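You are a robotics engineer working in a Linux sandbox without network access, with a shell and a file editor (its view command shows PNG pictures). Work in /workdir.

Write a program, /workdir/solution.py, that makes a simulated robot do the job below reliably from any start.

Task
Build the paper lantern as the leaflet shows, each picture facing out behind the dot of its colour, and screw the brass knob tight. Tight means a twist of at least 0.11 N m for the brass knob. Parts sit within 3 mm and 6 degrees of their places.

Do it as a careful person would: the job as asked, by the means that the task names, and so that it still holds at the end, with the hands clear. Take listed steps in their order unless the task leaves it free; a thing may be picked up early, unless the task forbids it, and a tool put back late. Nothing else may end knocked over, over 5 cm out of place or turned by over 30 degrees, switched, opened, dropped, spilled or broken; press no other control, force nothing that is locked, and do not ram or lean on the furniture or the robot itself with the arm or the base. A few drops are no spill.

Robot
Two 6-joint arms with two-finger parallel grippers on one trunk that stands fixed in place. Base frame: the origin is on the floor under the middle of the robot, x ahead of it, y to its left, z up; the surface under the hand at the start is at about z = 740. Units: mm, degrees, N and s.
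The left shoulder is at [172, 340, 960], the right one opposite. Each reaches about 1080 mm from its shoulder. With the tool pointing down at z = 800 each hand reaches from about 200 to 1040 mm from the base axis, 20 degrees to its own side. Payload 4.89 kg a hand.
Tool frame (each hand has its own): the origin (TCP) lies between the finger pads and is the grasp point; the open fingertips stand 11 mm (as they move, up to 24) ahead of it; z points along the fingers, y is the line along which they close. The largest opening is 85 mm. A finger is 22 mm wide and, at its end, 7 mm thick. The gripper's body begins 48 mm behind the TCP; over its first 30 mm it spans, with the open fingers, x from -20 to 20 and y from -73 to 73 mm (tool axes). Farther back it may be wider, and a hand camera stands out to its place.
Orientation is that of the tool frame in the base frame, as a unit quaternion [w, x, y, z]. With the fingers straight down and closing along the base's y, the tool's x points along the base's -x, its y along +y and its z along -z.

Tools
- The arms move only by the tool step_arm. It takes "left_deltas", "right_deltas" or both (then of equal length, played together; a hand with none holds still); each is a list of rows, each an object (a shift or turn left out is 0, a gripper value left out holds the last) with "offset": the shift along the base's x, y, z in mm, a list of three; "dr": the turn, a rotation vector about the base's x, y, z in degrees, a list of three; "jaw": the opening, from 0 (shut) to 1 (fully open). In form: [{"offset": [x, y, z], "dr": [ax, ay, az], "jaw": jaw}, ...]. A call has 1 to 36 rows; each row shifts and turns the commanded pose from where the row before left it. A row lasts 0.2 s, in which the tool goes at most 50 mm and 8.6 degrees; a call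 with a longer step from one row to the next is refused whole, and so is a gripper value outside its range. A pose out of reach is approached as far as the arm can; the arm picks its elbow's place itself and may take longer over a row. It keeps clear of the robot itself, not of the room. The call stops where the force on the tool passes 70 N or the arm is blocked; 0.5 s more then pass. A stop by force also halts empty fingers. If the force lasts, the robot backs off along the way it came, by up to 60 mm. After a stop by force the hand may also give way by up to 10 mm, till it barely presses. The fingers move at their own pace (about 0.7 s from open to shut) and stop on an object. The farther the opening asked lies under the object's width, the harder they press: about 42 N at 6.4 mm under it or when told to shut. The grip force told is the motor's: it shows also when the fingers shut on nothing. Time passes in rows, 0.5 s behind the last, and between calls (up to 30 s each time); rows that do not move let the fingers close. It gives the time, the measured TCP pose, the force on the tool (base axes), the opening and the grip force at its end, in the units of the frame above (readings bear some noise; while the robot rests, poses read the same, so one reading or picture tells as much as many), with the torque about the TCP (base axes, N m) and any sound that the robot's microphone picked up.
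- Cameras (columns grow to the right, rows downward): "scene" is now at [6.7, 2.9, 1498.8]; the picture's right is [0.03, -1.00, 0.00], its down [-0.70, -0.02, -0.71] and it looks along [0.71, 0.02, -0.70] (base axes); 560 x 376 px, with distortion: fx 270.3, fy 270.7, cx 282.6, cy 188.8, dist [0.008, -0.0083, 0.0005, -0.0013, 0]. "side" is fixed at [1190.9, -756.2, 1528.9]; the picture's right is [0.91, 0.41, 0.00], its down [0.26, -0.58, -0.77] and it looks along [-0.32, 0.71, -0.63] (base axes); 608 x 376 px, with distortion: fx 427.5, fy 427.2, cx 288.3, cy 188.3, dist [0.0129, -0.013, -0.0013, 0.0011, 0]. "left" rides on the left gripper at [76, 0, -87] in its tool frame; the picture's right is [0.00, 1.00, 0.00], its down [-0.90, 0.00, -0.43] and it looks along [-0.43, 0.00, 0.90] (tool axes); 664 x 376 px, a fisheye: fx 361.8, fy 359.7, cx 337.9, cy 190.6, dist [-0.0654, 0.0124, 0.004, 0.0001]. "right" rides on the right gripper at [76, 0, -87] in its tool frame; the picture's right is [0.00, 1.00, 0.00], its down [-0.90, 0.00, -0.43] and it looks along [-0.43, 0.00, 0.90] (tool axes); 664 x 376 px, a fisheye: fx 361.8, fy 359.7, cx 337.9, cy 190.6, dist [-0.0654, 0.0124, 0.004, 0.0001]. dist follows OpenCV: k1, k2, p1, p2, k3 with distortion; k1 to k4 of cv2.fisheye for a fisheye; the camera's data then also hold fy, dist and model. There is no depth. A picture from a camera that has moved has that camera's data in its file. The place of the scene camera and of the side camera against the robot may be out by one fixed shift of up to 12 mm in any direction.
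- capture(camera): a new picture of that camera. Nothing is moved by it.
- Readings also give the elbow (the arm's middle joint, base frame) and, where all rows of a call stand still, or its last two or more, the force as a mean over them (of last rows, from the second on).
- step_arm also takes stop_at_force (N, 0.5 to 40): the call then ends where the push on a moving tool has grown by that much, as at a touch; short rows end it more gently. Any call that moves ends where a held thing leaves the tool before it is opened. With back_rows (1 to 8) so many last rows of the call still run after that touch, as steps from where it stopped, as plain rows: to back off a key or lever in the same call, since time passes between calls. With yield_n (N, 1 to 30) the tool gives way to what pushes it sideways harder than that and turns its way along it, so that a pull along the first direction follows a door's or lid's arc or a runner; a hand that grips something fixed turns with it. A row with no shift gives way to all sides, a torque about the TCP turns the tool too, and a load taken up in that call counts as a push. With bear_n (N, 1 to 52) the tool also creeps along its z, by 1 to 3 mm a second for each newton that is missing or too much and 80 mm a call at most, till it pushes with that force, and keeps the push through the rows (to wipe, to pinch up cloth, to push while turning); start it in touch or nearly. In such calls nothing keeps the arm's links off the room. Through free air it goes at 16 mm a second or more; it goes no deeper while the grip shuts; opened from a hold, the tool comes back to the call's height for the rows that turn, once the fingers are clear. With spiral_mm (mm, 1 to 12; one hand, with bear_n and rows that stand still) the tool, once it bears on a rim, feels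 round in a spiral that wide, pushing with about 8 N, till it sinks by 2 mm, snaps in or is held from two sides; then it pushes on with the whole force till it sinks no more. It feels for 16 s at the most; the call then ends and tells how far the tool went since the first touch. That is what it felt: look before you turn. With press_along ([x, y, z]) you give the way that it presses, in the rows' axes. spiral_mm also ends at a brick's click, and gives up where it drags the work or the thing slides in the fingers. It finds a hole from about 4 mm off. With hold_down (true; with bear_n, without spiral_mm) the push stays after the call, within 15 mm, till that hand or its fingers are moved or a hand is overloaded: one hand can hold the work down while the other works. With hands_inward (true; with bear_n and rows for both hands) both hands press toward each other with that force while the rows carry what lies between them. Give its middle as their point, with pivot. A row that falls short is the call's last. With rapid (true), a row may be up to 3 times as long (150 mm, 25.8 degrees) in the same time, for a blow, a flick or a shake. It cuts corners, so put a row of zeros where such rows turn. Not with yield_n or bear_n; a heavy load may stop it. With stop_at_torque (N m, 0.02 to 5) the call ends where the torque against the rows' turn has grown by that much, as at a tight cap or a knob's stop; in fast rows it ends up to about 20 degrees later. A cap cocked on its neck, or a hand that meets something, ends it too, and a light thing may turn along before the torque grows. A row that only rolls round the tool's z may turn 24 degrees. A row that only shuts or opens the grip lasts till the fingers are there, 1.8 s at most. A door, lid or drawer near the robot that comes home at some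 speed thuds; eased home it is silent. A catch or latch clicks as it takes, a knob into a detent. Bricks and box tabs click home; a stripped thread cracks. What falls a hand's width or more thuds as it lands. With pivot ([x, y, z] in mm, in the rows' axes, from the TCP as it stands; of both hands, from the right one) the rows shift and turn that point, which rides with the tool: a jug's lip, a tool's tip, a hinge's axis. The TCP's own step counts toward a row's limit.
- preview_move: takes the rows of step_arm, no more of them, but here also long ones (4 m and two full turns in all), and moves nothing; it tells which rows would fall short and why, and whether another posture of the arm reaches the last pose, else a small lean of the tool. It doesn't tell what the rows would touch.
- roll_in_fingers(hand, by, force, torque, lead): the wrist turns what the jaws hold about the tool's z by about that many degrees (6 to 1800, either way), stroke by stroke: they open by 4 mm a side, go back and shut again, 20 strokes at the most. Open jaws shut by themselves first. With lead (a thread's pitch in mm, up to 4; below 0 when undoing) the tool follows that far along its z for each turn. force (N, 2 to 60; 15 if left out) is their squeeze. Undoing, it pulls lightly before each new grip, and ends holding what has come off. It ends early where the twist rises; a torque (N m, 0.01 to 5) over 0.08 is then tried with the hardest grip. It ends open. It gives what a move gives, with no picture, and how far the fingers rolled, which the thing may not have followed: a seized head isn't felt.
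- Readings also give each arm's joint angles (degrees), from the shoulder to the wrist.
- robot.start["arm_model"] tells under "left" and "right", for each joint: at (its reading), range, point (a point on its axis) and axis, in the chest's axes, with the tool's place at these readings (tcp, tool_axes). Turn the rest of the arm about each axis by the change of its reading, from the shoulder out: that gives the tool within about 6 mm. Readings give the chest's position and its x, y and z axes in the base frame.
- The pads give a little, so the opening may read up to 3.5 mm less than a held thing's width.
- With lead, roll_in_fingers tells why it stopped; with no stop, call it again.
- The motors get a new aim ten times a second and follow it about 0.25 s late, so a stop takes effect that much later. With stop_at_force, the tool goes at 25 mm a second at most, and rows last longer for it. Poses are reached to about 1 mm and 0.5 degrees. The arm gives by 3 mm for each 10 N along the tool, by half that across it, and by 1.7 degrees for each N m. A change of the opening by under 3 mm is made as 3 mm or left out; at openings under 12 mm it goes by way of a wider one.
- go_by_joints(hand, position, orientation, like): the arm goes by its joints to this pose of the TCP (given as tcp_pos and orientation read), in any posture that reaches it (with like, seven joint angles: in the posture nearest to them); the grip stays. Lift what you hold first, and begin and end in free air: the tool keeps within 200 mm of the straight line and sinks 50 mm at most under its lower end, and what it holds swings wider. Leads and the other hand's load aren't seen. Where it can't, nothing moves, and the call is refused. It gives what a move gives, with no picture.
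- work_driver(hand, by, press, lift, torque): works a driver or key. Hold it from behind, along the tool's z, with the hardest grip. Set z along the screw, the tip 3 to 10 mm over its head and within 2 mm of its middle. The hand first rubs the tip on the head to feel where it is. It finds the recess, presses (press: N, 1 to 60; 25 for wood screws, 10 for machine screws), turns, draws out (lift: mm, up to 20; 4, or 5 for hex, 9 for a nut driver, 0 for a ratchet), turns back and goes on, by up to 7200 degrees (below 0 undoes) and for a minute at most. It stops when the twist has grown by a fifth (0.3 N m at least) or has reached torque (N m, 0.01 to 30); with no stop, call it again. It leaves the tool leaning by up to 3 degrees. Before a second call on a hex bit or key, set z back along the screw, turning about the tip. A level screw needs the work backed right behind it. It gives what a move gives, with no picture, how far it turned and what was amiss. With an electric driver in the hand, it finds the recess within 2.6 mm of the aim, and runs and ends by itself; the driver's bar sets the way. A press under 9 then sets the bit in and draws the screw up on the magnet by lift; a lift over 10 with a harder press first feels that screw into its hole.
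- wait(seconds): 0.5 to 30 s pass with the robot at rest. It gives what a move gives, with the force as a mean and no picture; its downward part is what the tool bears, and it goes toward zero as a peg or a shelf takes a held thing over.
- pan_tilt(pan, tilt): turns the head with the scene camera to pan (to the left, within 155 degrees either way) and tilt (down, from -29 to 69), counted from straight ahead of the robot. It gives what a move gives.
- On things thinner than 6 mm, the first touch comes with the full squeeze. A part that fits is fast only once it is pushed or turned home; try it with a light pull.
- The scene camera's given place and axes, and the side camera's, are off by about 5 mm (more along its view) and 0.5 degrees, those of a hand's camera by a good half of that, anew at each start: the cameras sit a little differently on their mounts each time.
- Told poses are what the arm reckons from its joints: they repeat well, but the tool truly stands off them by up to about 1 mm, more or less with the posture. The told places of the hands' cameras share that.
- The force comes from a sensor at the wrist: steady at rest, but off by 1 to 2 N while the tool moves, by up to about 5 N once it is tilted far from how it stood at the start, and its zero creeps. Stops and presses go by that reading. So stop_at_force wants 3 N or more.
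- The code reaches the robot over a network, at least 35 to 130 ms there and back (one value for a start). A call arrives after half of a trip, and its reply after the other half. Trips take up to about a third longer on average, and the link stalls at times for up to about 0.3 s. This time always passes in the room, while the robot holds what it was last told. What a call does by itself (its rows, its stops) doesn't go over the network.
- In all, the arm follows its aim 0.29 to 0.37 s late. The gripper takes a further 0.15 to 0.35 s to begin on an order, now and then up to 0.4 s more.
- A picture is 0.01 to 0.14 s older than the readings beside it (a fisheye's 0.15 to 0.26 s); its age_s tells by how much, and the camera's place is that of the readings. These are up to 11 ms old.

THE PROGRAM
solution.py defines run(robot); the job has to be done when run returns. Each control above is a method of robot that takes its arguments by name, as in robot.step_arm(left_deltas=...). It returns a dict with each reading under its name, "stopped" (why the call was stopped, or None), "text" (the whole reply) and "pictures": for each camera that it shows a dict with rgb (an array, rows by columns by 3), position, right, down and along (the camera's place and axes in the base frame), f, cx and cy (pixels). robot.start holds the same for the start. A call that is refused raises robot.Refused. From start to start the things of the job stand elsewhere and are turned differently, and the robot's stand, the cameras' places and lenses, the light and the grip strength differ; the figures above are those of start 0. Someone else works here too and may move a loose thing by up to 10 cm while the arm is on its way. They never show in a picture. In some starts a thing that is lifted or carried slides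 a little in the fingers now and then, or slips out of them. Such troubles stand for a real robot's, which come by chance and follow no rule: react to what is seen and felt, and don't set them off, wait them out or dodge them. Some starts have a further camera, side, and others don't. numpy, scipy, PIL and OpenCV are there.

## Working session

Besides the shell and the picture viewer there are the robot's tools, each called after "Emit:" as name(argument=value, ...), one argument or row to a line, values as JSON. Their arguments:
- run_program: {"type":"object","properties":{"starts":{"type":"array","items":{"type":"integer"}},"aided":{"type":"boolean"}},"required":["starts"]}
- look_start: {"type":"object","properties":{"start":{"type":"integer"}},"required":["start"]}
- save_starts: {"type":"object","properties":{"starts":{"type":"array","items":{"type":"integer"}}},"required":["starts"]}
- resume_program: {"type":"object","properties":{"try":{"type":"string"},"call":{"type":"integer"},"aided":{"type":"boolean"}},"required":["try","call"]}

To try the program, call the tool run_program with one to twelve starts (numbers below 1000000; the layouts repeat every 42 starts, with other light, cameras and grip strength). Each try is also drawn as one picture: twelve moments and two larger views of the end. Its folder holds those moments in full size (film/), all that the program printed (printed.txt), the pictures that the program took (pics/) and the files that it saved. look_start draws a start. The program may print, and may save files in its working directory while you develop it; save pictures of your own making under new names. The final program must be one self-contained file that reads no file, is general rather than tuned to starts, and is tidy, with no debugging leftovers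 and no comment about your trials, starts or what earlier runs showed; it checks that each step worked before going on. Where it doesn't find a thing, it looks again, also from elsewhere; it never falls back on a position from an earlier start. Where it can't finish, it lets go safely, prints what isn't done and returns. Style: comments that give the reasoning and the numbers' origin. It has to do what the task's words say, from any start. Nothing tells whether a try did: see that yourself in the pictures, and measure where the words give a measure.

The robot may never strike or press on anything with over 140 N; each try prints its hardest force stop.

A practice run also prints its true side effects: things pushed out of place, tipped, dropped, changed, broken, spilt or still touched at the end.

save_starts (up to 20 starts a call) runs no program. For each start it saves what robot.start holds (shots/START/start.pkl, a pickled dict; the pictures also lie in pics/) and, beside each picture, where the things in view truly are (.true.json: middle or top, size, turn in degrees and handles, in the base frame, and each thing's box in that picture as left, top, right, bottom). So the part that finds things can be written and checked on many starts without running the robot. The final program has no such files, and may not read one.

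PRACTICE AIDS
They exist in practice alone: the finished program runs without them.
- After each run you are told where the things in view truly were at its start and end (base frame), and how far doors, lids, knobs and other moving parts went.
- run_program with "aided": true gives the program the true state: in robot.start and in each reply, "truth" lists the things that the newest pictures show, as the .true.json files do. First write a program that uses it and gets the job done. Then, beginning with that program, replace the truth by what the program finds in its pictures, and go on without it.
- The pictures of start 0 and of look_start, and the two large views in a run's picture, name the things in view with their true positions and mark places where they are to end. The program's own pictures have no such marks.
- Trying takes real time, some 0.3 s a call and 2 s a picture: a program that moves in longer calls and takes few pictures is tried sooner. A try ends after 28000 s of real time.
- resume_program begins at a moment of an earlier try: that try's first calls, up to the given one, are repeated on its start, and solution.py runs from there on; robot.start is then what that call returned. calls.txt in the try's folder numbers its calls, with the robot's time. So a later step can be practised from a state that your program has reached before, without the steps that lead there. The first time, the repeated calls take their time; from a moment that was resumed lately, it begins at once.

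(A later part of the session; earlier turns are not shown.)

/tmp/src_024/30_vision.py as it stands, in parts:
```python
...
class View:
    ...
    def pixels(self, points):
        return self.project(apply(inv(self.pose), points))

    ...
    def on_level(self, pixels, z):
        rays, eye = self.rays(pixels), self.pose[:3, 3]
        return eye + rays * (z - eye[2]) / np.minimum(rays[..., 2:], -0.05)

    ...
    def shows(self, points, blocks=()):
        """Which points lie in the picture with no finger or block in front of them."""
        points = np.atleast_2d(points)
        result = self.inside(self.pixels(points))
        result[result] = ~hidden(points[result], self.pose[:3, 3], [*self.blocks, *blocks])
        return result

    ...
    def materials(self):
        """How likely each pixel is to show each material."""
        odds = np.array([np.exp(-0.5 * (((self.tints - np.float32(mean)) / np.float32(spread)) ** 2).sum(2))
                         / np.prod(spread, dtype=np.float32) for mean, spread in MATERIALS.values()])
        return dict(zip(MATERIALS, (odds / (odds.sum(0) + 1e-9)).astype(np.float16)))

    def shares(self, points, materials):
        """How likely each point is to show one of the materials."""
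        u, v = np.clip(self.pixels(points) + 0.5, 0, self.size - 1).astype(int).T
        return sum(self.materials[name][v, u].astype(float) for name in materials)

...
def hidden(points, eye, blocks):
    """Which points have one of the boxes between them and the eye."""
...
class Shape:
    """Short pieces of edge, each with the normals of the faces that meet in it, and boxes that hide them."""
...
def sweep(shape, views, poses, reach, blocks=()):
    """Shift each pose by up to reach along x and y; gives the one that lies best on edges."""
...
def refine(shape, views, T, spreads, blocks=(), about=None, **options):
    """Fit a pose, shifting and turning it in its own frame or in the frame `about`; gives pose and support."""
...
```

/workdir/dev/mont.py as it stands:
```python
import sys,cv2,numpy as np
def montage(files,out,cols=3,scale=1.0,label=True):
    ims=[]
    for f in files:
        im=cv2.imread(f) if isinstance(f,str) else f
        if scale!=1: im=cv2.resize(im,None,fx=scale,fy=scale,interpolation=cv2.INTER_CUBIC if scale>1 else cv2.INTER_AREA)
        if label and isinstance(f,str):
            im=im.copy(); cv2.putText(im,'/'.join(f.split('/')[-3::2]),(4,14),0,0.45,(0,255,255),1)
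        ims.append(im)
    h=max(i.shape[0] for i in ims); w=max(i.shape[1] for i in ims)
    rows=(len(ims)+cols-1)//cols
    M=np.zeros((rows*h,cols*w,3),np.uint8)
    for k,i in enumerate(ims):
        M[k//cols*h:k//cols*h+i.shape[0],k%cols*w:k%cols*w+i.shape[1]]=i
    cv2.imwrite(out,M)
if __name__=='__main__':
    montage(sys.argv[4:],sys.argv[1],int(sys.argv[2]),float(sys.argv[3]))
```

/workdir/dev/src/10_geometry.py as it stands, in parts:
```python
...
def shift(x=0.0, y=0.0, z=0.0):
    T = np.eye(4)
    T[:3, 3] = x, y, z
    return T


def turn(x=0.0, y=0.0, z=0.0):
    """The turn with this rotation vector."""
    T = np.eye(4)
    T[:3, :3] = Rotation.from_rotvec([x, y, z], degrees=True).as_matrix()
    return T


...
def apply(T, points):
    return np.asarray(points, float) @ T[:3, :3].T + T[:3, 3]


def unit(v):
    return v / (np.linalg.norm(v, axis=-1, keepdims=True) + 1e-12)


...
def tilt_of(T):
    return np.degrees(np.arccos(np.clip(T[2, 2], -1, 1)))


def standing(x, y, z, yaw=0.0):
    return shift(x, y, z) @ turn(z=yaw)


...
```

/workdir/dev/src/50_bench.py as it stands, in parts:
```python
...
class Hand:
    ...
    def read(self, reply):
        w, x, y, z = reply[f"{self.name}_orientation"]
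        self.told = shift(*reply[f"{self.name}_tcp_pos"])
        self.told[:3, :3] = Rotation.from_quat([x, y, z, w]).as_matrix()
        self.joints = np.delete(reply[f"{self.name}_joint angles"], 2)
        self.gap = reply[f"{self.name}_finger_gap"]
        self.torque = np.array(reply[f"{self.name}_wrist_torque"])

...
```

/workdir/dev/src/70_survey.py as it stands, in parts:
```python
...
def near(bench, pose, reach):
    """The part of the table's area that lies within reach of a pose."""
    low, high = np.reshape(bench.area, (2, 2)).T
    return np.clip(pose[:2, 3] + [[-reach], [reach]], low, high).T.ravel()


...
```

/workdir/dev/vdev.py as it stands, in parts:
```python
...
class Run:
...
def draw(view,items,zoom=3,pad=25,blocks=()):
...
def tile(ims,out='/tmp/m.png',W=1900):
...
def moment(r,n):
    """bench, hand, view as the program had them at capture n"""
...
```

View /tmp/m.png

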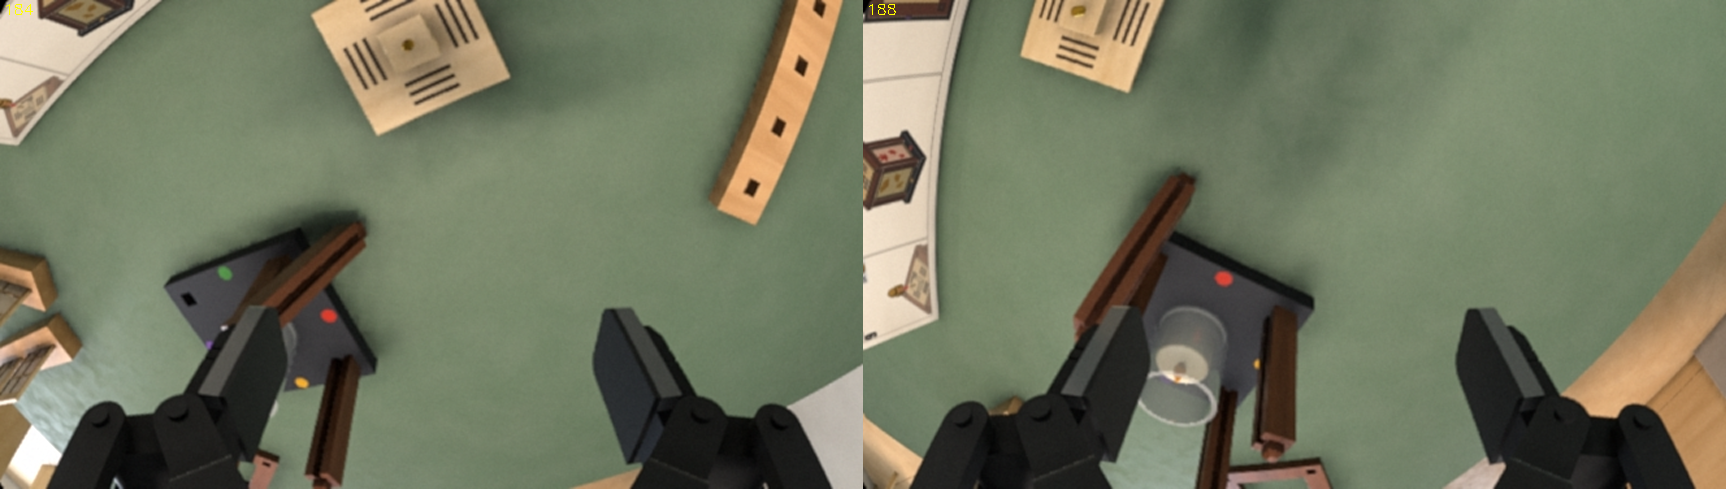

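```bash
cd /workdir/dev; cat src/30_vision.py
```

```text
# ----------------------------------------------------------------------------
# Vision: shapes are fitted to the edges in the pictures of the hand cameras
# ----------------------------------------------------------------------------

CORNERS = np.array(list(itertools.product((-1, 1), repeat=3)), float)
DIRECTIONS = 8
# Measured colours as log(red / green), log(blue / green) and log(green) against the table's: mean and spread.
MATERIALS = {
    "table": ((0.0, 0.01, -0.05), (0.03, 0.035, 0.3)),
    "slate": ((0.13, 0.22, -0.8), (0.04, 0.05, 0.4)),
    "dark wood": ((0.49, -0.08, -0.7), (0.07, 0.11, 0.45)),
    "holder": ((0.39, -0.14, 0.0), (0.04, 0.06, 0.25)),
    "pale wood": ((0.27, -0.08, 0.35), (0.04, 0.05, 0.25)),
    "white": ((0.18, 0.08, 0.45), (0.04, 0.05, 0.2)),
    "glass": ((0.09, 0.12, 0.22), (0.04, 0.05, 0.2)),
    "brass": ((0.35, -0.85, -0.15), (0.09, 0.28, 0.45)),
    "other": ((0.2, 0.0, -0.3), (0.3, 0.4, 0.8)),
}


def finger_blocks(gap):
    """Boxes (pose in the tool frame, half sizes) round the pads and the links behind them."""
    tip, half = fingertip(gap), gap / 2
    return [(shift(0, s * (half + out), tip - back), np.array(size)) for s in (1, -1)
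            for out, back, size in ((4, 20, (12, 5, 21)), (12, 43, (15, 12, 20)), (20, 58, (20, 19, 13)))]


class View:
    """A fisheye picture with the told poses of camera and tool, and the opening at that time."""

    def __init__(self, picture, hand):
        self.rgb = np.asarray(picture["rgb"])
        self.size = np.array(self.rgb.shape[1::-1])
        self.focal = np.array([picture["f"], picture["fy"]])
        self.centre = np.array([picture["cx"], picture["cy"]])
        self.dist = np.array(picture["dist"], float)
        self.told = shift(*picture["position"])
        u, _, vt = np.linalg.svd(np.array([picture["right"], picture["down"], picture["along"]]).T)
        self.told[:3, :3] = u @ vt
        self.hand, self.tool, self.gap, self.correction = hand, hand.told, hand.gap, hand.correction
        self.smooth = cv2.GaussianBlur(np.float32(self.rgb), (0, 0), 0.7)

    @property
    def pose(self):
        return self.correction @ self.hand.arm_error @ self.told @ self.hand.camera_error

    @property
    def blocks(self):
        tool = self.correction @ self.hand.arm_error @ self.tool
        return [(tool @ T, half) for T, half in finger_blocks(self.gap)]

    def project(self, points):
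        """Pixels of points in the camera's frame."""
        radius = np.hypot(points[..., 0], points[..., 1]) + 1e-9
        angle = np.arctan2(radius, points[..., 2])
        bent = angle * np.polyval([*self.dist[::-1], 1.0], angle ** 2)
        return points[..., :2] * (bent / radius)[..., None] * self.focal + self.centre

    def pixels(self, points):
        return self.project(apply(inv(self.pose), points))

    def rays(self, pixels):
        flat = (np.asarray(pixels, float) - self.centre) / self.focal
        bent = np.linalg.norm(flat, axis=-1, keepdims=True) + 1e-9
        angle = bent
        for _ in range(6):
            angle = bent / np.polyval([*self.dist[::-1], 1.0], angle ** 2)
        return np.concatenate([flat / bent * np.sin(angle), np.cos(angle)], -1) @ self.pose[:3, :3].T

    def on_level(self, pixels, z):
        rays, eye = self.rays(pixels), self.pose[:3, 3]
        return eye + rays * (z - eye[2]) / np.minimum(rays[..., 2:], -0.05)

    def inside(self, pixels, margin=4):
        return np.all((pixels >= margin) & (pixels <= self.size - 1 - margin), -1)

    def shows(self, points, blocks=()):
        """Which points lie in the picture with no finger or block in front of them."""
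        points = np.atleast_2d(points)
        result = self.inside(self.pixels(points))
        result[result] = ~hidden(points[result], self.pose[:3, 3], [*self.blocks, *blocks])
        return result

    def tints(self):
        """Colours against the green table's, which takes out the light and the camera's colour cast."""
        greenness = self.smooth[..., 1] - self.smooth[..., ::2].max(2)
        table = np.median(self.smooth[greenness >= min(5.0, np.percentile(greenness, 95))], 0)
        red, green, blue = np.log((self.smooth + 6) / (table + 6)).transpose(2, 0, 1)
        return np.stack([red - green, blue - green, green], -1)

    def materials(self):
        """How likely each pixel is to show each material."""
        odds = np.array([np.exp(-0.5 * (((self.tints - np.float32(mean)) / np.float32(spread)) ** 2).sum(2))
                         / np.prod(spread, dtype=np.float32) for mean, spread in MATERIALS.values()])
        return dict(zip(MATERIALS, (odds / (odds.sum(0) + 1e-9)).astype(np.float16)))

    def shares(self, points, materials):
        """How likely each point is to show one of the materials."""
        u, v = np.clip(self.pixels(points) + 0.5, 0, self.size - 1).astype(int).T
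        return sum(self.materials[name][v, u].astype(float) for name in materials)

    def edge_maps(self):
        """For each direction, how clearly (0 to 1) an edge with that normal passes near each pixel."""
        level = cv2.blur(self.smooth.mean(2), (5, 5))[..., None] + 30.0
        gx, gy = (cv2.Sobel(self.smooth, cv2.CV_32F, *order) / (8 * level) for order in ((1, 0), (0, 1)))
        a, b = (gx * gx - gy * gy).sum(2), 2 * (gx * gy).sum(2)
        strength = np.hypot(a, b) + 1e-9
        clear = strength / (strength + 0.05 ** 2)
        maps = []
        for angle in np.arange(DIRECTIONS) * 2 * np.pi / DIRECTIONS:
            match = np.maximum(a * np.cos(angle) + b * np.sin(angle), 0) / strength
            maps.append(cv2.GaussianBlur(clear * match ** 2, (0, 0), 1.0))
        return np.array(maps, np.float16)

    def edginess(self, pixels, normals):
        """How clearly an edge with its normal passes through each pixel; the pixels may come in many sets."""
        u, v = (np.clip(pixels[..., k] + 0.5, 0, self.size[k] - 1).astype(np.int32) for k in (0, 1))
        direction = np.round(np.arctan2(normals[:, 1], normals[:, 0]) * DIRECTIONS / np.pi).astype(int)
        return self.edge_maps[direction % DIRECTIONS, v, u].astype(np.float32)

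    def find_edges(self, pixels, normals, reach):
        """For each pixel, the offset along its normal to the best edge near it, and how clear that is."""
        steps = np.arange(-reach - 1.0, reach + 1.01, 0.5)
        along = normals[:, ::-1] * [1, -1]
        line = pixels[:, None] + steps[:, None] * normals[:, None]
        profile = np.mean([sample(self.smooth, line + k * along[:, None]) for k in (-1.2, 0, 1.2)], 0)
        slope = np.linalg.norm(profile[:, 2:] - profile[:, :-2], axis=-1)
        left, middle, right = slope[:, :-2], slope[:, 1:-1], slope[:, 2:]
        contrast = middle / (profile[:, 2:-2].mean(-1) + 30.0)
        clear = contrast ** 2 / (contrast ** 2 + 0.04 ** 2) * ((middle >= left) & (middle > right))
        offsets = steps[2:-2] + 0.25 * (right - left) / np.maximum(2 * middle - left - right, 1e-6)
        best = np.argmax(clear * np.exp(-0.5 * (steps[2:-2] / reach) ** 2), 1)[:, None]
        clear = np.take_along_axis(clear, best, 1)[:, 0]
        return np.where(clear > 0, np.take_along_axis(offsets, best, 1)[:, 0], 0.0), clear


def sample(image, pixels):
    pixels = np.asarray(pixels, np.float32)
    return cv2.remap(image, pixels[..., 0], pixels[..., 1], cv2.INTER_CUBIC, borderMode=cv2.BORDER_REPLICATE)


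def hidden(points, eye, blocks):
    """Which points have one of the boxes between them and the eye."""
    result, rays = np.zeros(len(points), bool), unit(points - eye)
    for T, half in blocks:
        # Only rays that pass through the ball round a box can meet it.
        middle = T[:3, 3] - eye
        near = np.flatnonzero((rays @ middle) ** 2 > middle @ middle - half @ half)
        if len(near):
            start = (points[near] - T[:3, 3]) @ T[:3, :3]
            way = (eye - points[near]) @ T[:3, :3] + 1e-9
            a, b = (-half - start) / way, (half - start) / way
            result[near] |= np.maximum(np.minimum(a, b).max(1), 0) < np.minimum(np.maximum(a, b).min(1), 1)
    return result


class Shape:
    """Short pieces of edge, each with the normals of the faces that meet in it, and boxes that hide them."""

    def __init__(self, spacing=3.0):
        self.spacing = spacing
        self.pieces = np.zeros((0, 4, 3))  # middle, span, two normals
        self.sharp = np.zeros(0, bool)
        self.blocks = []

    def line(self, a, b, first, second, sharp=True):
        a, b = np.array(a, float), np.array(b, float)
        count = max(1, round(np.linalg.norm(b - a) / self.spacing))
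        pieces = [(a + (k + 0.5) / count * (b - a), (b - a) / count, first, second) for k in range(count)]
        self.pieces = np.concatenate([self.pieces, np.array(pieces, float)])
        self.sharp = np.append(self.sharp, [sharp] * count)
        return self

    def mark(self, corners, normal=UP):
        """A closed outline on a flat face."""
        for a, b in zip(corners, np.roll(corners, 1, 0)):
            self.line(a, b, normal, normal)
        return self

    def box(self, half_x, half_y, low, high, x=0.0, y=0.0):
        middle, half = np.array([x, y, (low + high) / 2]), np.array([half_x, half_y, (high - low) / 2])
        for along, first, second in (np.roll(np.eye(3), k, 0) for k in range(3)):
            for s, t in itertools.product((1, -1), repeat=2):
                edge = middle + (s * first + t * second) * half
                self.line(edge - along * half, edge + along * half, s * first, t * second)
        return self.block(half_x, half_y, low, high, x, y)

    def block(self, half_x, half_y, low, high, x=0.0, y=0.0):
        # A little smaller than the thing, so that it does not hide the edges on its own surface.
        self.blocks.append((shift(x, y, (low + high) / 2), np.array([half_x, half_y, (high - low) / 2]) - 0.15))
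        return self

    def lathe(self, profile, sectors=40):
        """A turned body; the profile (radius, height) runs from the bottom round the outside to the top."""
        profile = np.array(profile, float)
        normals = unit(np.diff(profile, axis=0)[:, ::-1] * [1, -1])
        step = 2 * np.pi / sectors

        def swung(pair, angle):
            return pair[0] * np.cos(angle), pair[0] * np.sin(angle), pair[1]

        for angle in np.arange(sectors) * step:
            for a, b, normal in zip(profile, profile[1:], normals):
                if abs(normal[0]) > 0.1:
                    self.line(swung(a, angle), swung(b, angle), swung(normal, angle - step / 2),
                              swung(normal, angle + step / 2), sharp=False)
            for a, below, above in zip(profile[1:], normals, normals[1:]):
                self.line(swung(a, angle - step / 2), swung(a, angle + step / 2), swung(below, angle),
                          swung(above, angle), sharp=below @ above < 0.5)
        return self

    def add(self, other, T):
        pieces = other.pieces @ T[:3, :3].T
        pieces[:, 0] += T[:3, 3]
        self.pieces = np.concatenate([self.pieces, pieces])
        self.sharp = np.append(self.sharp, other.sharp)
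        self.blocks += [(T @ B, half) for B, half in other.blocks]
        return self

    def outline(self, view, into_camera, blocks=()):
        """The pieces that a view shows: points in the shape's frame, pixels, normals and lengths in the picture."""
        eye = inv(into_camera)[:3, 3]
        front = np.einsum("nkj,nj->nk", self.pieces[:, 2:], eye - self.pieces[:, 0]) > 0
        pieces = self.pieces[(front[:, 0] != front[:, 1]) | (front[:, 0] & self.sharp)]
        from_world = inv(view.pose @ into_camera)
        blocks = self.blocks + [(from_world @ T, half) for T, half in [*view.blocks, *blocks]]
        pixels = view.project(apply(into_camera, pieces[:, 0]))
        keep = view.inside(pixels) & ~hidden(pieces[:, 0], eye, blocks)
        pieces, pixels = pieces[keep], pixels[keep]
        span = view.project(apply(into_camera, pieces[:, 0] + pieces[:, 1])) - pixels
        return pieces[:, 0], pixels, unit(span[:, ::-1] * [1, -1]), np.linalg.norm(span, axis=1)


def rectangle(half_x, half_y, z, x=0.0, y=0.0):
    return [(x + s * half_x, y + t * half_y, z) for s, t in ((1, 1), (-1, 1), (-1, -1), (1, -1))]


def circle(radius, z, x=0.0, y=0.0, count=16):
    # The corners lie a little outside, so that the middles of the sides lie on the circle.
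    radius /= np.cos(np.pi / count)
    return [(x + radius * np.cos(a), y + radius * np.sin(a), z) for a in np.arange(count) * 2 * np.pi / count]


def sweep(shape, views, poses, reach, blocks=()):
    """Shift each pose by up to reach along x and y; gives the one that lies best on edges."""
    nearest = min(np.linalg.norm(view.pose[:3, 3] - poses[0][:3, 3]) / view.focal[0] for view in views)
    steps = np.linspace(-reach, reach, 2 * int(reach / (2 * nearest)) + 3)  # about two pixels apart
    grid = np.array(list(itertools.product(steps, steps)), np.float32)
    best = poses[0], 0.0
    for T in poses:
        total, weight = np.zeros(len(grid)), 30.0
        for view in views:
            points, pixels, normals, lengths = shape.outline(view, inv(view.pose) @ T, blocks)
            chosen = np.random.default_rng(0).permutation(len(points))[:120]
            if len(chosen) < 8:
                continue
            points, pixels, normals, lengths = apply(T, points[chosen]), pixels[chosen], normals[chosen], lengths[chosen]
            slopes = np.array([view.pixels(points + axis) - pixels for axis in np.eye(2, 3)], np.float32)
            total += view.edginess(pixels.astype(np.float32) + np.tensordot(grid, slopes, 1), normals) @ lengths
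            weight += lengths.sum()
        total *= 1 - 0.15 * (grid ** 2).sum(1) / reach ** 2  # of two fits that are as good, the nearer wins
        if total.max() / weight > best[1]:
            best = shift(*grid[total.argmax()]) @ T, total.max() / weight
    return best[0]


def adjust(shape, views, place, spreads, blocks=(), reaches=(3.0, 2.0, 1.5, 1.5)):
    """Find the values for which place(values, view), the shape's pose in the camera's frame, lies on edges.

    spreads says how far each value may be expected to lie from zero. Also gives
    their support: the share of the visible outline that has an edge on it."""
    spreads = np.array(spreads, float)
    values, free = np.zeros(len(spreads)), np.flatnonzero(spreads)
    for reach in reaches:
        rows = [np.zeros((0, len(free) + 4))]
        for view in views:
            points, pixels, normals, lengths = shape.outline(view, place(values, view), blocks)
            if len(points):
                slopes = [((view.project(apply(place(values + 0.05 * np.eye(len(values))[k], view), points))
                            - pixels) * normals).sum(1) / 0.05 for k in free]
                # An edge is good to 0.45 pixels, and closer than 200 mm the shapes' own errors show.
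                # Such errors run along whole edges: a long outline tells no more than 20 single points.
                slack = max(1.0, 200 / np.median(np.linalg.norm(apply(place(values, view), points), axis=1)))
                offsets, clear = view.find_edges(pixels, normals, reach * slack)
                worth = 20 * lengths / (lengths.sum() + 200) / 0.45 ** 2
                rows.append(np.column_stack([*np.divide([*slopes, offsets], slack), clear, lengths, worth]))
        rows = np.concatenate(rows)
        slopes, (offsets, clear, lengths, worth) = rows[:, :-4], rows[:, -4:].T
        change = np.zeros(len(free))
        for scale in np.linspace(0.5 * reach, 0.5, 5):
            weights = clear * worth / (1 + ((offsets - slopes @ change) / scale) ** 2)
            change = np.linalg.solve(slopes.T * weights @ slopes + np.diag(spreads[free] ** -2),
                                     slopes.T * weights @ offsets - values[free] / spreads[free] ** 2)
        values[free] += change
    on_edge = clear * (np.abs(offsets - slopes @ change) < 1.0)
    return values, on_edge @ lengths / (lengths.sum() + 10.0)


def small_move(values):
    return shift(*values[:3]) @ turn(*values[3:6])


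def refine(shape, views, T, spreads, blocks=(), about=None, **options):
    """Fit a pose, shifting and turning it in its own frame or in the frame `about`; gives pose and support."""
    about = T if about is None else about
    rest = inv(about) @ T
    values, support = adjust(shape, views, lambda values, view: inv(view.pose) @ about @ small_move(values) @ rest,
                             spreads, blocks, **options)
    return about @ small_move(values) @ rest, support
```

```bash
cd /workdir/runs; for s in 1023 1024 1025 1026 1027 1028; do echo "--- $s"; grep -h -n -E 'DROP|GAVE|found|== choose (post|knob)|ends|SEARCH|!! (take|put|tell)' 027_start$s/log.txt | grep -v -E 'chimney|CHIMNEY|candle|CANDLE|frosted' | cut -c1-150 | head -24; done
```

```text
--- 1023
81:== choose knob [753.6 122.6 754.9] later right lean -77 cost 1.3 [536.4 286.4 754.9] 2.1s
93:DROP knob row 1
97:== SEARCH knob [661.9 193.7 754.9]
106:   found LYING_KNOB [749.4 145.6 754.9] T[brass d[-0.6 -0.1  0.2] yaw 29.0/-36 tilt 103/103.0]
107:== choose knob [749.4 145.6 754.9] later None 3.5s
111:GAVE UP knob no hand can bring the knob to its place
279:== choose post [687.9 402.7 747. ]  left lean 10 cost 0.9 SEAT 0.1s
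294:DROP post row 21
310:== SEARCH post [848.2  -2.7 740. ]
317:   found LYING_POST [853.2   2.8 765.4] T[grooved d[ 0.3 -1.7 -1.4] yaw 83.0/178 tilt 100/97.7]
322:   ends tilt 99 T[grooved d[ 0.5 -0.8 -0.3] yaw 83.0/174 tilt 100/99.2]
323:== choose post [853.8   4.9 768.1]  left lean 60 cost 5.1 [403.3 228.3 749. ] 2.0s
346:== choose post [403.3 228.3 749. ]  left lean 60 cost 4.3 SEAT 0.2s
382:== choose post [848.2  -2.1 746.6]  left lean 10 cost 0.7 SEAT 0.1s
413:== choose post [786.5 410.7 747. ]  left lean 20 cost 1.1 SEAT 0.1s
427:DROP post row 8
431:== SEARCH post [861.3  66.6 740. ]
438:   found LYING_POST [887.7 -74.4 747.1] T[grooved d[ 1.4 -0.5 -1.4] yaw -178.0/26 tilt 90/89.5]
447:   ends tilt 90 T[grooved d[-0.1 -0.5 -0.2] yaw -178.0/59 tilt 90/90.1]
448:== choose post [881.   55.4 748.9]  None 3.5s
452:GAVE UP post no hand can bring the post to its place
--- 1024
83:== choose knob [ 609.6 -102.3  754.9] later left lean -77 cost 1.4 [666.1 225.  754.9] 2.3s
96:DROP knob row 13
100:== SEARCH knob [655.4 172.4 754.9]
109:   found LYING_KNOB [660.   96.2 754.9] T[brass d[0.2 1.2 0.2] yaw 121.0/162 tilt 103/103.0]
110:== choose knob [660.   96.2 754.9] later right lean -73 cost 6.2 SEAT 0.1s
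298:== choose post [693.8 329.1 747. ]  left lean 10 cost 0.9 SEAT 0.1s
312:DROP post row 14
316:== SEARCH post [785.3  -3.9 740. ]
323:   found LYING_POST [866.  -32.2 748.5] T[grooved d[ 1.5 -0.9 -0.4] yaw 62.0/81 tilt 90/89.9]
328:   ends tilt 90 T[grooved d[ 0.3 -0.   0.2] yaw 62.0/-173 tilt 90/90.1]
329:== choose post [752.   33.4 749.4]  left lean 85 cost 2.7 [459. 200. 749.] 1.8s
344:== SEARCH post [448.8 181.7 749. ]
351:   found LYING_POST [554.3 106.9 749.4] T[grooved d[-0.3 -0.4  0.4] yaw -82.0/-88 tilt 90/90.0]
356:   ends tilt 90 T[grooved d[-0.7 -0.1 -0.3] yaw -82.0/-35 tilt 90/89.9]
357:== choose post [553.8 107.2 748.6]  None 2.3s
361:GAVE UP post no hand can bring the post to its place
--- 1025
87:== choose knob [751.6  85.8 754.9] later right lean -68 cost 3.7 SEAT 0.2s
241:== choose post [839.6 361.9 747. ]  left lean 10 cost 0.9 SEAT 0.1s
256:DROP post row 1
260:== SEARCH post [853.5 276.4 740. ]
312:GAVE UP post the post is nowhere to be seen
--- 1026
85:== choose knob [793.  133.4 754.9] later left lean -77 cost 1.4 [666.1 350.  754.9] 1.7s
98:DROP knob row 1
102:== SEARCH knob [761.8 187.6 754.9]
111:   found LYING_KNOB [808.  241.2 754.9] T[brass d[0.7 0.4 0.2] yaw 170.0/67 tilt 103/103.0]
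112:== choose knob [808.  241.2 754.9] later left lean -68 cost 3.9 SEAT 0.1s
294:== choose post [729.1 464.7 747. ]  left lean 10 cost 1.3 SEAT 0.1s
309:DROP post row 23
325:== SEARCH post [890.7  50.6 740. ]
332:   found LYING_POST [912.1  99.4 748.3] T[grooved d[ 1.4  0.1 -0. ] yaw 107.0/-33 tilt 90/89.4]
337:   ends tilt 90 T[grooved d[0.  1.1 1.5] yaw 107.0/-84 tilt 90/90.1]
338:== choose post [910.7 100.6 750.7]  None 2.8s
353:DROP post row 7
357:== SEARCH post [993.7  93.  740. ]
388:   found LYING_POST [957.6 212.7 749.8] T[grooved d[ 0.1 -0.5  1. ] yaw 174.0/-1 tilt 90/89.9]
394:   ends tilt 90 T[grooved d[-0.3  0.1 -0.3] yaw 174.0/-17 tilt 90/90.3]
395:== SEARCH post [910.7 100.6 750.7]
402:   found LYING_POST [911.3  99.4 749. ] T[grooved d[0.6 0.1 0.6] yaw 107.0/-21 tilt 90/89.5]
404:== choose post [911.3  99.4 749. ]  None 2.8s
452:== SEARCH post [856.3  99.4 749. ]
460:   found LYING_POST [906.4 114.  748.9] T[grooved d[ 0.3 -0.   0.2] yaw 102.0/-68 tilt 90/89.7]
462:== choose post [906.4 114.  748.9]  None 2.7s
497:== SEARCH post [906.4 114.  748.9]
504:   found LYING_POST [907.1 114.9 748.5] T[grooved d[ 1.  -0.1  0. ] yaw 101.0/-45 tilt 90/89.5]
506:== choose post [907.1 114.9 748.5]  None 2.8s
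--- 1027
77:== choose knob [628.8  81.5 754.9] later right lean -68 cost 4.9 SEAT 0.3s
206:== choose post [612.5 285.3 747. ]  right lean 10 cost 0.9 SEAT 0.1s
221:DROP post row 14
237:== SEARCH post [ 835.4 -100.1  740. ]
290:GAVE UP post the post is nowhere to be seen
--- 1028
81:== choose knob [760.8  67.1 754.9] later right lean -77 cost 1.7 [ 650.  -183.9  754.9] 2.1s
93:DROP knob row 4
97:== SEARCH knob [ 681.2 -127.3  754.9]
156:GAVE UP knob the knob is nowhere to be seen
286:== choose post [622.8 355.5 747. ]  left lean 10 cost 0.9 SEAT 0.1s
300:DROP post row 3
304:== SEARCH post [674.5 266.5 740. ]
356:GAVE UP post the post is nowhere to be seen
```

```bash
cd /workdir/dev; cat > /tmp/bar.py <<'E'
SHAFT = Shape().box(8.9, 8.9, 11, 121)


def dark_cloud(views, others, area):
    """Points over an area that look like dark wood from several sides, where nothing known accounts for that."""
    points = np.mgrid[area[0]:area[1]:5, area[2]:area[3]:5, TABLE + 6:TABLE + 140:5].reshape(3, -1).T
    points = points[sum(view.shares(points, ["dark wood"]) > 0.5 for view in views) > 1]
    blocks = [block for thing in others for block in thing.blocks]
    dark = [(T, half + 3) for thing in others if thing.kind in (POST, PANEL, FRAME, LEAFLET) for T, half, _ in thing.solids]
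    total, number = np.zeros(len(points)), np.ones(len(points))
    for view in views:
        telling = view.shows(points, blocks) & ~hidden(view.on_level(view.pixels(points), TABLE), view.pose[:3, 3], dark)
        total += telling * view.shares(points, ["dark wood"])
        number += telling
    return points[total > 0.55 * number]


def find_post(views, others, area):
    """Like find, for a fallen post that may lie or lean anyhow: it is the straight bar that holds most dark points."""
    cloud, blocks = dark_cloud(views, others, area), [block for thing in others for block in thing.blocks]
    best = np.eye(4), 0.0
    rng = np.random.default_rng(0)
    for _ in range(3):
        if len(cloud) < 20:
            break
        bar = np.zeros(len(cloud), bool)
        for a, b in cloud[rng.integers(len(cloud), size=(600, 2))]:
            along = (cloud - (a + b) / 2) @ unit(b - a)
            within = (abs(along) < 62) & (((cloud - (a + b) / 2) ** 2).sum(1) - along ** 2 < 11 ** 2)
            bar = max(bar, within, key=np.sum)
        middle = cloud[bar].mean(0)
        axis = np.linalg.eigh(np.cov(cloud[bar].T))[1][:, -1]
        line = standing(*middle, np.degrees(np.arctan2(axis[1], axis[0]))) @ turn(y=np.degrees(np.arccos(axis[2])))
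        for roll in range(0, 90, 15):
            pose = sweep(SHAFT, views, [line @ turn(z=roll) @ shift(z=z - 66) for z in (0, -12, 12, -24, 24)], 5, blocks)
            pose, support = refine(SHAFT, views, pose, [4, 4, 8, 4, 4, 10], blocks, pose @ shift(z=66), reaches=(8, 6, 4, 3, 2, 1.5))
            best = max(best, (pose, support * min(bar.sum() / 150, 1)), key=lambda option: option[1])
        print('      bar',len(cloud),bar.sum(),middle,tilt_of(line),best[1])
        cloud = cloud[~bar]
    return best
E
cat > /tmp/a.py <<'E'
from vdev import *
exec(open('/tmp/bar.py').read())
cases=[]
for d in sorted(glob.glob('/workdir/runs/02[6-9]_*')+glob.glob('/workdir/runs/03*')):
    L=open(d+'/log.txt').read().split('\n')
    for i,l in enumerate(L):
        if l.startswith('== SEARCH post'):
            ns=[]
            for m in L[i+1:i+14]:
                if 'capture' in m: ns.append(int(m.split()[0][1:]))
                if 'found' in m: break
            cases.append((os.path.basename(d),ns[:4]))
ims=[]
for name,ns in cases:
    r=Run(name); vs=[]
    for n in ns:
        b,h,v=moment(r,n); vs.append(v)
    ps=[t for t in b.things if t.name=='post' and not t.place.supports]
    if not ps: continue
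    p=ps[-1]; b.area=(250,1150,-600,600); others=[t for t in b.things if t is not p]
    t0=time.time(); pose,sc=find_post(vs,others,near(b,p.pose,190))
    tr=[t for v in vs for t in v.truth if 'post' in t['name'] and 'holder' not in t['name']]
    c=apply(pose,(0,0,66)); t=min(tr,key=lambda t:np.linalg.norm(c-t['centre']))
    print(name,ns,'score %.2f'%sc,'d',c-t['centre'],'tilt %.0f/%.0f'%(tilt_of(pose),t['tilt']),'%.1fs'%(time.time()-t0))
    ims.append(draw(vs[-1],[(SHAFT,pose)],1.6))
tile(ims)
E
./py /tmp/a.py
```

```text
      bar 865 309 [856.16 430.82 754.66] 85.17470558824587 0.7629040335521752
      bar 556 244 [840.75 437.25 773.6 ] 79.89934965247868 0.7629040335521752
      bar 312 112 [862.07 450.71 750.91] 85.67558507278795 0.7629040335521752
026_start1045 [220, 222, 224, 226] score 0.76 d [ 2.45  0.55 -7.61] tilt 82/97 2.1s
      bar 98 73 [ 827.96 -172.08  771.41] 24.067627617519086 0.22857442034416137
      bar 25 16 [ 817.96 -148.7   755.06] 94.87772610850885 0.22857442034416137
027_start1022 [209, 211] score 0.23 d [ 19.35 -44.46  -0.62] tilt 24/90 0.9s
      bar 548 303 [913.31  -2.7  759.55] 79.47238017748921 0.8367726126954628
      bar 245 151 [907.78   2.24 777.03] 78.14605705654803 0.8367726126954628
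      bar 94 65 [902.47  -5.77 749.08] 87.90634745747926 0.8367726126954628
027_start1023 [195, 197] score 0.84 d [ 1.21 -1.   -0.14] tilt 80/100 1.1s
      bar 345 176 [879.41  20.28 760.72] 76.67799955460764 0.823500938063226
      bar 169 85 [867.93  27.32 781.06] 109.19218562178675 0.823500938063226
      bar 84 68 [884.15  29.49 749.09] 83.73756721386196 0.823500938063226
027_start1023 [270, 272] score 0.82 d [ 1.35  1.59 -2.15] tilt 84/90 1.1s
      bar 251 152 [830.18 -11.5  755.61] 87.07837437326235 0.8856142449332849
      bar 99 76 [817.39  -1.43 779.09] 86.85187540547568 0.8856142449332849
      bar 23 10 [823.28  -7.86 746.  ] 89.99999999999999 0.8856142449332849
027_start1024 [212, 214] score 0.89 d [ 0.72 -0.47 -0.25] tilt 89/90 1.1s
      bar 631 243 [591.86 125.19 793.53] 30.859899313309803 0.4191515909610854
      bar 388 159 [573.62 120.29 787.13] 34.924569522740725 0.4670305153621414
      bar 229 79 [613.65 122.94 778.97] 30.57296628844729 0.4670305153621414
027_start1024 [231, 233] score 0.47 d [-37.93  -0.22  25.83] tilt 35/90 1.1s
      bar 347 282 [837.35 362.34 813.52] 0.4744446957152261 0.8022057120969098
      bar 65 49 [846.12 361.67 808.96] 10.997304435893597 0.8022057120969098
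027_start1025 [165, 167, 169, 171] score 0.80 d [-0.33  0.66 -0.17] tilt 0/0 1.8s
      bar 441 276 [965.28 116.01 755.66] 88.36600289574544 0.8396858492884991
      bar 165 110 [953.41 116.4  775.27] 86.7338999596062 0.8396858492884991
      bar 55 37 [981.   118.47 746.68] 91.25720474646425 0.8396858492884991
027_start1026 [206, 208] score 0.84 d [ 0.63 -0.1   0.26] tilt 92/90 1.1s
      bar 1273 295 [967.54 116.81 755.85] 89.1134375047601 0.8642466340473874
      bar 978 253 [944.07 257.26 788.69] 40.1797564497818 0.8642466340473874
      bar 725 213 [947.88 239.52 778.28] 36.904300810995665 0.8642466340473874
027_start1026 [225, 227, 229, 231] score 0.86 d [ 1.93  0.56 -0.65] tilt 90/90 2.1s
      bar 1272 252 [973.87 120.15 759.41] 80.83348422505162 0.7608132582661264
      bar 1020 243 [923.43 255.4  802.44] 39.1793848750676 0.7608132582661264
      bar 777 213 [916.42 233.16 806.92] 37.004874345012176 0.7608132582661264
027_start1026 [255, 257] score 0.76 d [9.53 2.74 0.63] tilt 89/90 1.1s
      bar 1481 299 [959.6  143.84 778.39] 61.520024581621634 0.6881337187752227
      bar 1182 251 [944.63 161.83 807.69] 62.18603506010229 0.6881337187752227
      bar 931 231 [951.78 125.11 757.19] 76.99823601225803 0.8114711125745161
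027_start1026 [287, 289] score 0.81 d [-4.36 -0.4   1.02] tilt 78/90 1.2s
      bar 1048 280 [968.3  126.46 754.71] 84.01412049479592 0.8846990350820422
      bar 768 183 [948.17 260.4  768.95] 85.4946033477238 0.9133570291388244
      bar 585 180 [960.2  131.73 773.53] 79.63106456368078 0.9133570291388244
027_start1026 [311, 313] score 0.91 d [-0.81 -0.02  2.19] tilt 89/90 1.2s
      bar 1028 300 [967.82 127.44 755.28] 88.67584287197221 0.8844522331406977
      bar 728 181 [946.26 262.56 772.46] 81.40238104973574 0.9155567096706478
      bar 547 153 [951.56 132.   777.27] 85.64084249531875 0.9155567096706478
027_start1026 [335, 337] score 0.92 d [-0.52 -0.03  1.8 ] tilt 88/90 1.2s
      bar 1016 308 [966.02 127.67 755.53] 88.78077167327612 0.8791324999683936
      bar 708 187 [947.6  260.01 769.85] 95.32293336951027 0.9105087978697686
      bar 521 139 [953.15 133.1  779.42] 78.76490380577874 0.9105087978697686
027_start1026 [359, 361] score 0.91 d [-0.94  0.26  2.26] tilt 91/90 1.2s
      bar 1045 301 [968.62 127.72 755.4 ] 89.68686242527326 0.8763079452572724
      bar 744 185 [948.25 130.87 774.78] 88.35508128074176 0.8763079452572724
      bar 559 192 [948.56 260.04 769.28] 81.37312917716012 0.9181450874932868
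027_start1026 [383, 385] score 0.92 d [-0.06  0.14  1.51] tilt 89/90 1.2s
      bar 1108 262 [966.88 131.28 762.91] 74.31538787683085 0.6255153214009532
      bar 846 195 [947.61 258.58 769.46] 86.89544195341614 0.9031730395519114
      bar 651 161 [942.38 120.21 752.15] 82.99759341819095 0.9031730395519114
027_start1026 [407, 409] score 0.90 d [-1.82 -0.41  3.43] tilt 90/90 1.1s
      bar 1052 277 [965.49 127.74 759.95] 83.47526919404703 0.8845419339738299
      bar 775 177 [947.07 257.17 770.8 ] 97.41970873205908 0.8845419339738299
      bar 598 155 [956.48 132.94 778.16] 81.43348860818027 0.8845419339738299
027_start1026 [431, 433] score 0.88 d [ 0.91 -0.04  0.55] tilt 90/90 1.2s
      bar 1030 272 [971.07 128.67 758.21] 82.75359226686861 0.799139753309752
      bar 758 177 [945.36 259.97 773.57] 72.9533356178469 0.799139753309752
      bar 581 148 [954.67 130.87 777.25] 82.13379613298108 0.799139753309752
027_start1026 [455, 457] score 0.80 d [7.15 1.34 0.37] tilt 86/90 1.2s
      bar 586 207 [871.81 -46.38 764.65] 63.17997666062303 0.4678084522959731
      bar 379 143 [870.6  -58.58 780.97] 64.83598054788331 0.4678084522959731
      bar 236 98 [868.85 -30.69 756.92] 67.0245456862385 0.4678084522959731
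027_start1027 [142, 144, 146, 148] score 0.47 d [ 8.93 -8.91  0.74] tilt 67/90 2.2s
      bar 412 297 [647.75 324.95 807.73] 0.5668763510494759 0.7760487640824604
      bar 115 65 [655.07 318.3  821.08] 3.2097302461921218 0.7760487640824604
      bar 50 23 [629.32 339.79 790.57] 148.72384311576985 0.7760487640824604
027_start1028 [197, 199, 201, 203] score 0.78 d [ 0.56 -0.17  0.17] tilt 0/0 2.2s
      bar 351 183 [794.88  95.01 781.71] 8.354642528378635 0.40972660689909857
      bar 168 87 [795.51  77.91 781.57] 13.135840010319283 0.40972660689909857
      bar 81 47 [793.84 110.47 778.55] 12.714286584064517 0.40972660689909857
028_start1068 [184, 186, 188, 190] score 0.41 d [  1.    17.11 -12.13] tilt 8/24 2.3s
```

```bash
cd /workdir/dev; cat > /tmp/bar.py <<'E'
SHAFT = Shape().box(8.9, 8.9, 11, 121)


def dark_map(view, others):
    """For each pixel: 1 if it shows dark wood, -1 if not, and 0 where a finger or a known dark thing is seen."""
    known = [(T, half + 2) for thing in others if thing.kind in (POST, PANEL, FRAME, LEAFLET) for T, half, _ in thing.solids]
    floor = view.on_level(np.indices(view.size).T.reshape(-1, 2), TABLE)
    free = ~hidden(floor, view.pose[:3, 3], known + view.blocks).reshape(view.size[::-1])
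    return np.pad((free * (2 * view.materials["dark wood"] - 1))[1:-1, 1:-1].astype(np.float32), 1)


def find_post(views, others, area):
    """Like find, for a fallen post that may lie or lean anyhow: it is the straight bar that looks darkest from all sides."""
    maps, rng = [dark_map(view, others) for view in views], np.random.default_rng(0)

    def darkness(points):
        total = 0
        for view, dark in zip(views, maps):
            u, v = np.moveaxis(np.clip(view.pixels(points) + 0.5, 0, view.size - 1).astype(int), -1, 0)
            total = total + dark[v, u]
        return np.where(points[..., 2] > TABLE, total, -len(views))

    grid = np.mgrid[area[0]:area[1]:6, area[2]:area[3]:6, TABLE + 6:TABLE + 140:6].reshape(3, -1).T
    cloud = grid[np.argsort(-darkness(grid))[:600]]
    # Bars through pairs of the darkest points are tried, then again and again bars near the best of them.
    ends = cloud[rng.integers(len(cloud), size=(3000, 2))]
    for spread in (12, 9, 6, 4, 3, 2, 1):
        middles, axes = ends.mean(1, keepdims=True), unit(np.diff(ends, axis=1))
        sides = unit(np.cross(axes, (0.01, 0, 1)))
        points = np.concatenate([middles + np.linspace(-55, 55, 11)[:, None] * axes + 8 * side
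                                 for side in (sides, -sides, np.cross(sides, axes), np.cross(axes, sides))], 1)
        best = np.argsort(-darkness(points).sum(1))[:40]
        middle, axis = middles[best[0], 0], axes[best[0], 0]
        ends = np.repeat((middles + [[-55], [55]] * axes)[best], 25, 0) + rng.normal(0, spread, (1000, 2, 3))
    line = standing(*middle, np.degrees(np.arctan2(axis[1], axis[0]))) @ turn(y=np.degrees(np.arccos(axis[2])))
    blocks = [block for thing in others for block in thing.blocks]
    print('    ',middle,tilt_of(line),darkness(points).sum(1).max()/44/len(views))
    fits = [refine(SHAFT, views, line @ turn(z=roll) @ shift(z=-66), [3, 3, 5, 3, 3, 10], blocks, line, reaches=(5, 4, 3, 2, 1.5))
            for roll in range(0, 90, 15)]
    return max(fits, key=lambda fit: fit[1])
E
./py /tmp/a.py
```

```text
     [856.4  432.92 755.33] 96.68466703774389 0.8644548
026_start1045 [220, 222, 224, 226] score 0.80 d [-0.49  0.99 -0.03] tilt 97/97 1.4s
     [ 811.45 -162.98  796.56] 154.71483876892822 0.5284868
027_start1022 [209, 211] score 0.45 d [  1.33 -31.83  47.55] tilt 154/90 0.7s
     [911.42  -2.42 760.4 ] 78.32480436488098 0.8580433
027_start1023 [195, 197] score 0.75 d [-5.36 -0.74  0.4 ] tilt 78/100 0.7s
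     [882.45  -6.34 755.39] 83.9310176630106 0.66339666
027_start1023 [270, 272] score 0.87 d [ 0.76 -1.89 -0.7 ] tilt 89/90 0.7s
     [807.86   4.24 761.53] 104.35472289164024 0.47100276
027_start1024 [212, 214] score 0.80 d [ 4.5  -2.45  0.49] tilt 94/90 0.7s
     [598.54 125.45 791.1 ] 32.0997967805749 0.63869405
027_start1024 [231, 233] score 0.43 d [-19.59  10.53  45.23] tilt 32/90 0.7s
     [838.47 360.08 803.59] 178.18529476979754 0.69447464
027_start1025 [165, 167, 169, 171] score 0.59 d [ -0.42   0.52 -10.57] tilt 180/0 1.4s
     [972.26 117.48 752.83] 86.71642039793817 0.70932287
027_start1026 [206, 208] score 0.86 d [ 2.57  0.35 -0.06] tilt 91/90 0.8s
     [961.87 277.25 755.67] 84.00902720732034 0.88893545
027_start1026 [225, 227, 229, 231] score 0.83 d [0.42 1.73 0.48] tilt 89/90 1.4s
     [946.89 272.81 774.74] 65.51585132581775 0.909102
027_start1026 [255, 257] score 0.64 d [-14.94  -5.99  23.62] tilt 66/90 0.7s
     [969.41 134.57 766.87] 109.52116125947991 0.9206432
027_start1026 [287, 289] score 0.71 d [ 1.93  9.7  13.59] tilt 107/90 0.8s
     [957.32 278.36 760.14] 77.05297859920857 0.8775524
027_start1026 [311, 313] score 0.80 d [0.11 3.21 1.29] tilt 82/90 0.8s
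     [960.41 277.33 757.57] 80.04335145648221 0.89362127
027_start1026 [335, 337] score 0.88 d [ 0.74 -0.16  0.07] tilt 86/90 0.8s
     [961.98 280.38 755.44] 82.31311999179337 0.8737959
027_start1026 [359, 361] score 0.90 d [ 0.66  0.27 -0.13] tilt 88/90 0.8s
     [957.09 276.17 760.79] 101.11915297394579 0.8857977
027_start1026 [383, 385] score 0.88 d [ 0.43 -0.34  0.81] tilt 94/90 0.8s
     [955.9  278.13 762.35] 77.20734993595143 0.8804266
027_start1026 [407, 409] score 0.75 d [-1.84  1.66  3.59] tilt 81/90 0.8s
     [959.07 278.41 759.04] 100.63485244103856 0.88865525
027_start1026 [431, 433] score 0.83 d [0.59 1.82 0.56] tilt 95/90 0.8s
     [958.7  276.45 759.12] 100.04727780818894 0.87628174
027_start1026 [455, 457] score 0.87 d [-1.53 -0.28  2.89] tilt 95/90 0.8s
     [866.55 -46.   775.6 ] 119.6265716065747 0.5089167
027_start1027 [142, 144, 146, 148] score 0.46 d [ 11.45 -11.06   0.41] tilt 117/90 1.5s
     [649.07 323.63 807.65] 179.1811551368291 0.8376076
027_start1028 [197, 199, 201, 203] score 0.78 d [ 0.56 -0.17  0.2 ] tilt 180/0 1.5s
     [793.59  85.56 803.17] 161.78218722522803 0.48532382
028_start1068 [184, 186, 188, 190] score 0.64 d [ 0.33  1.27 -3.56] tilt 156/24 1.5s
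```

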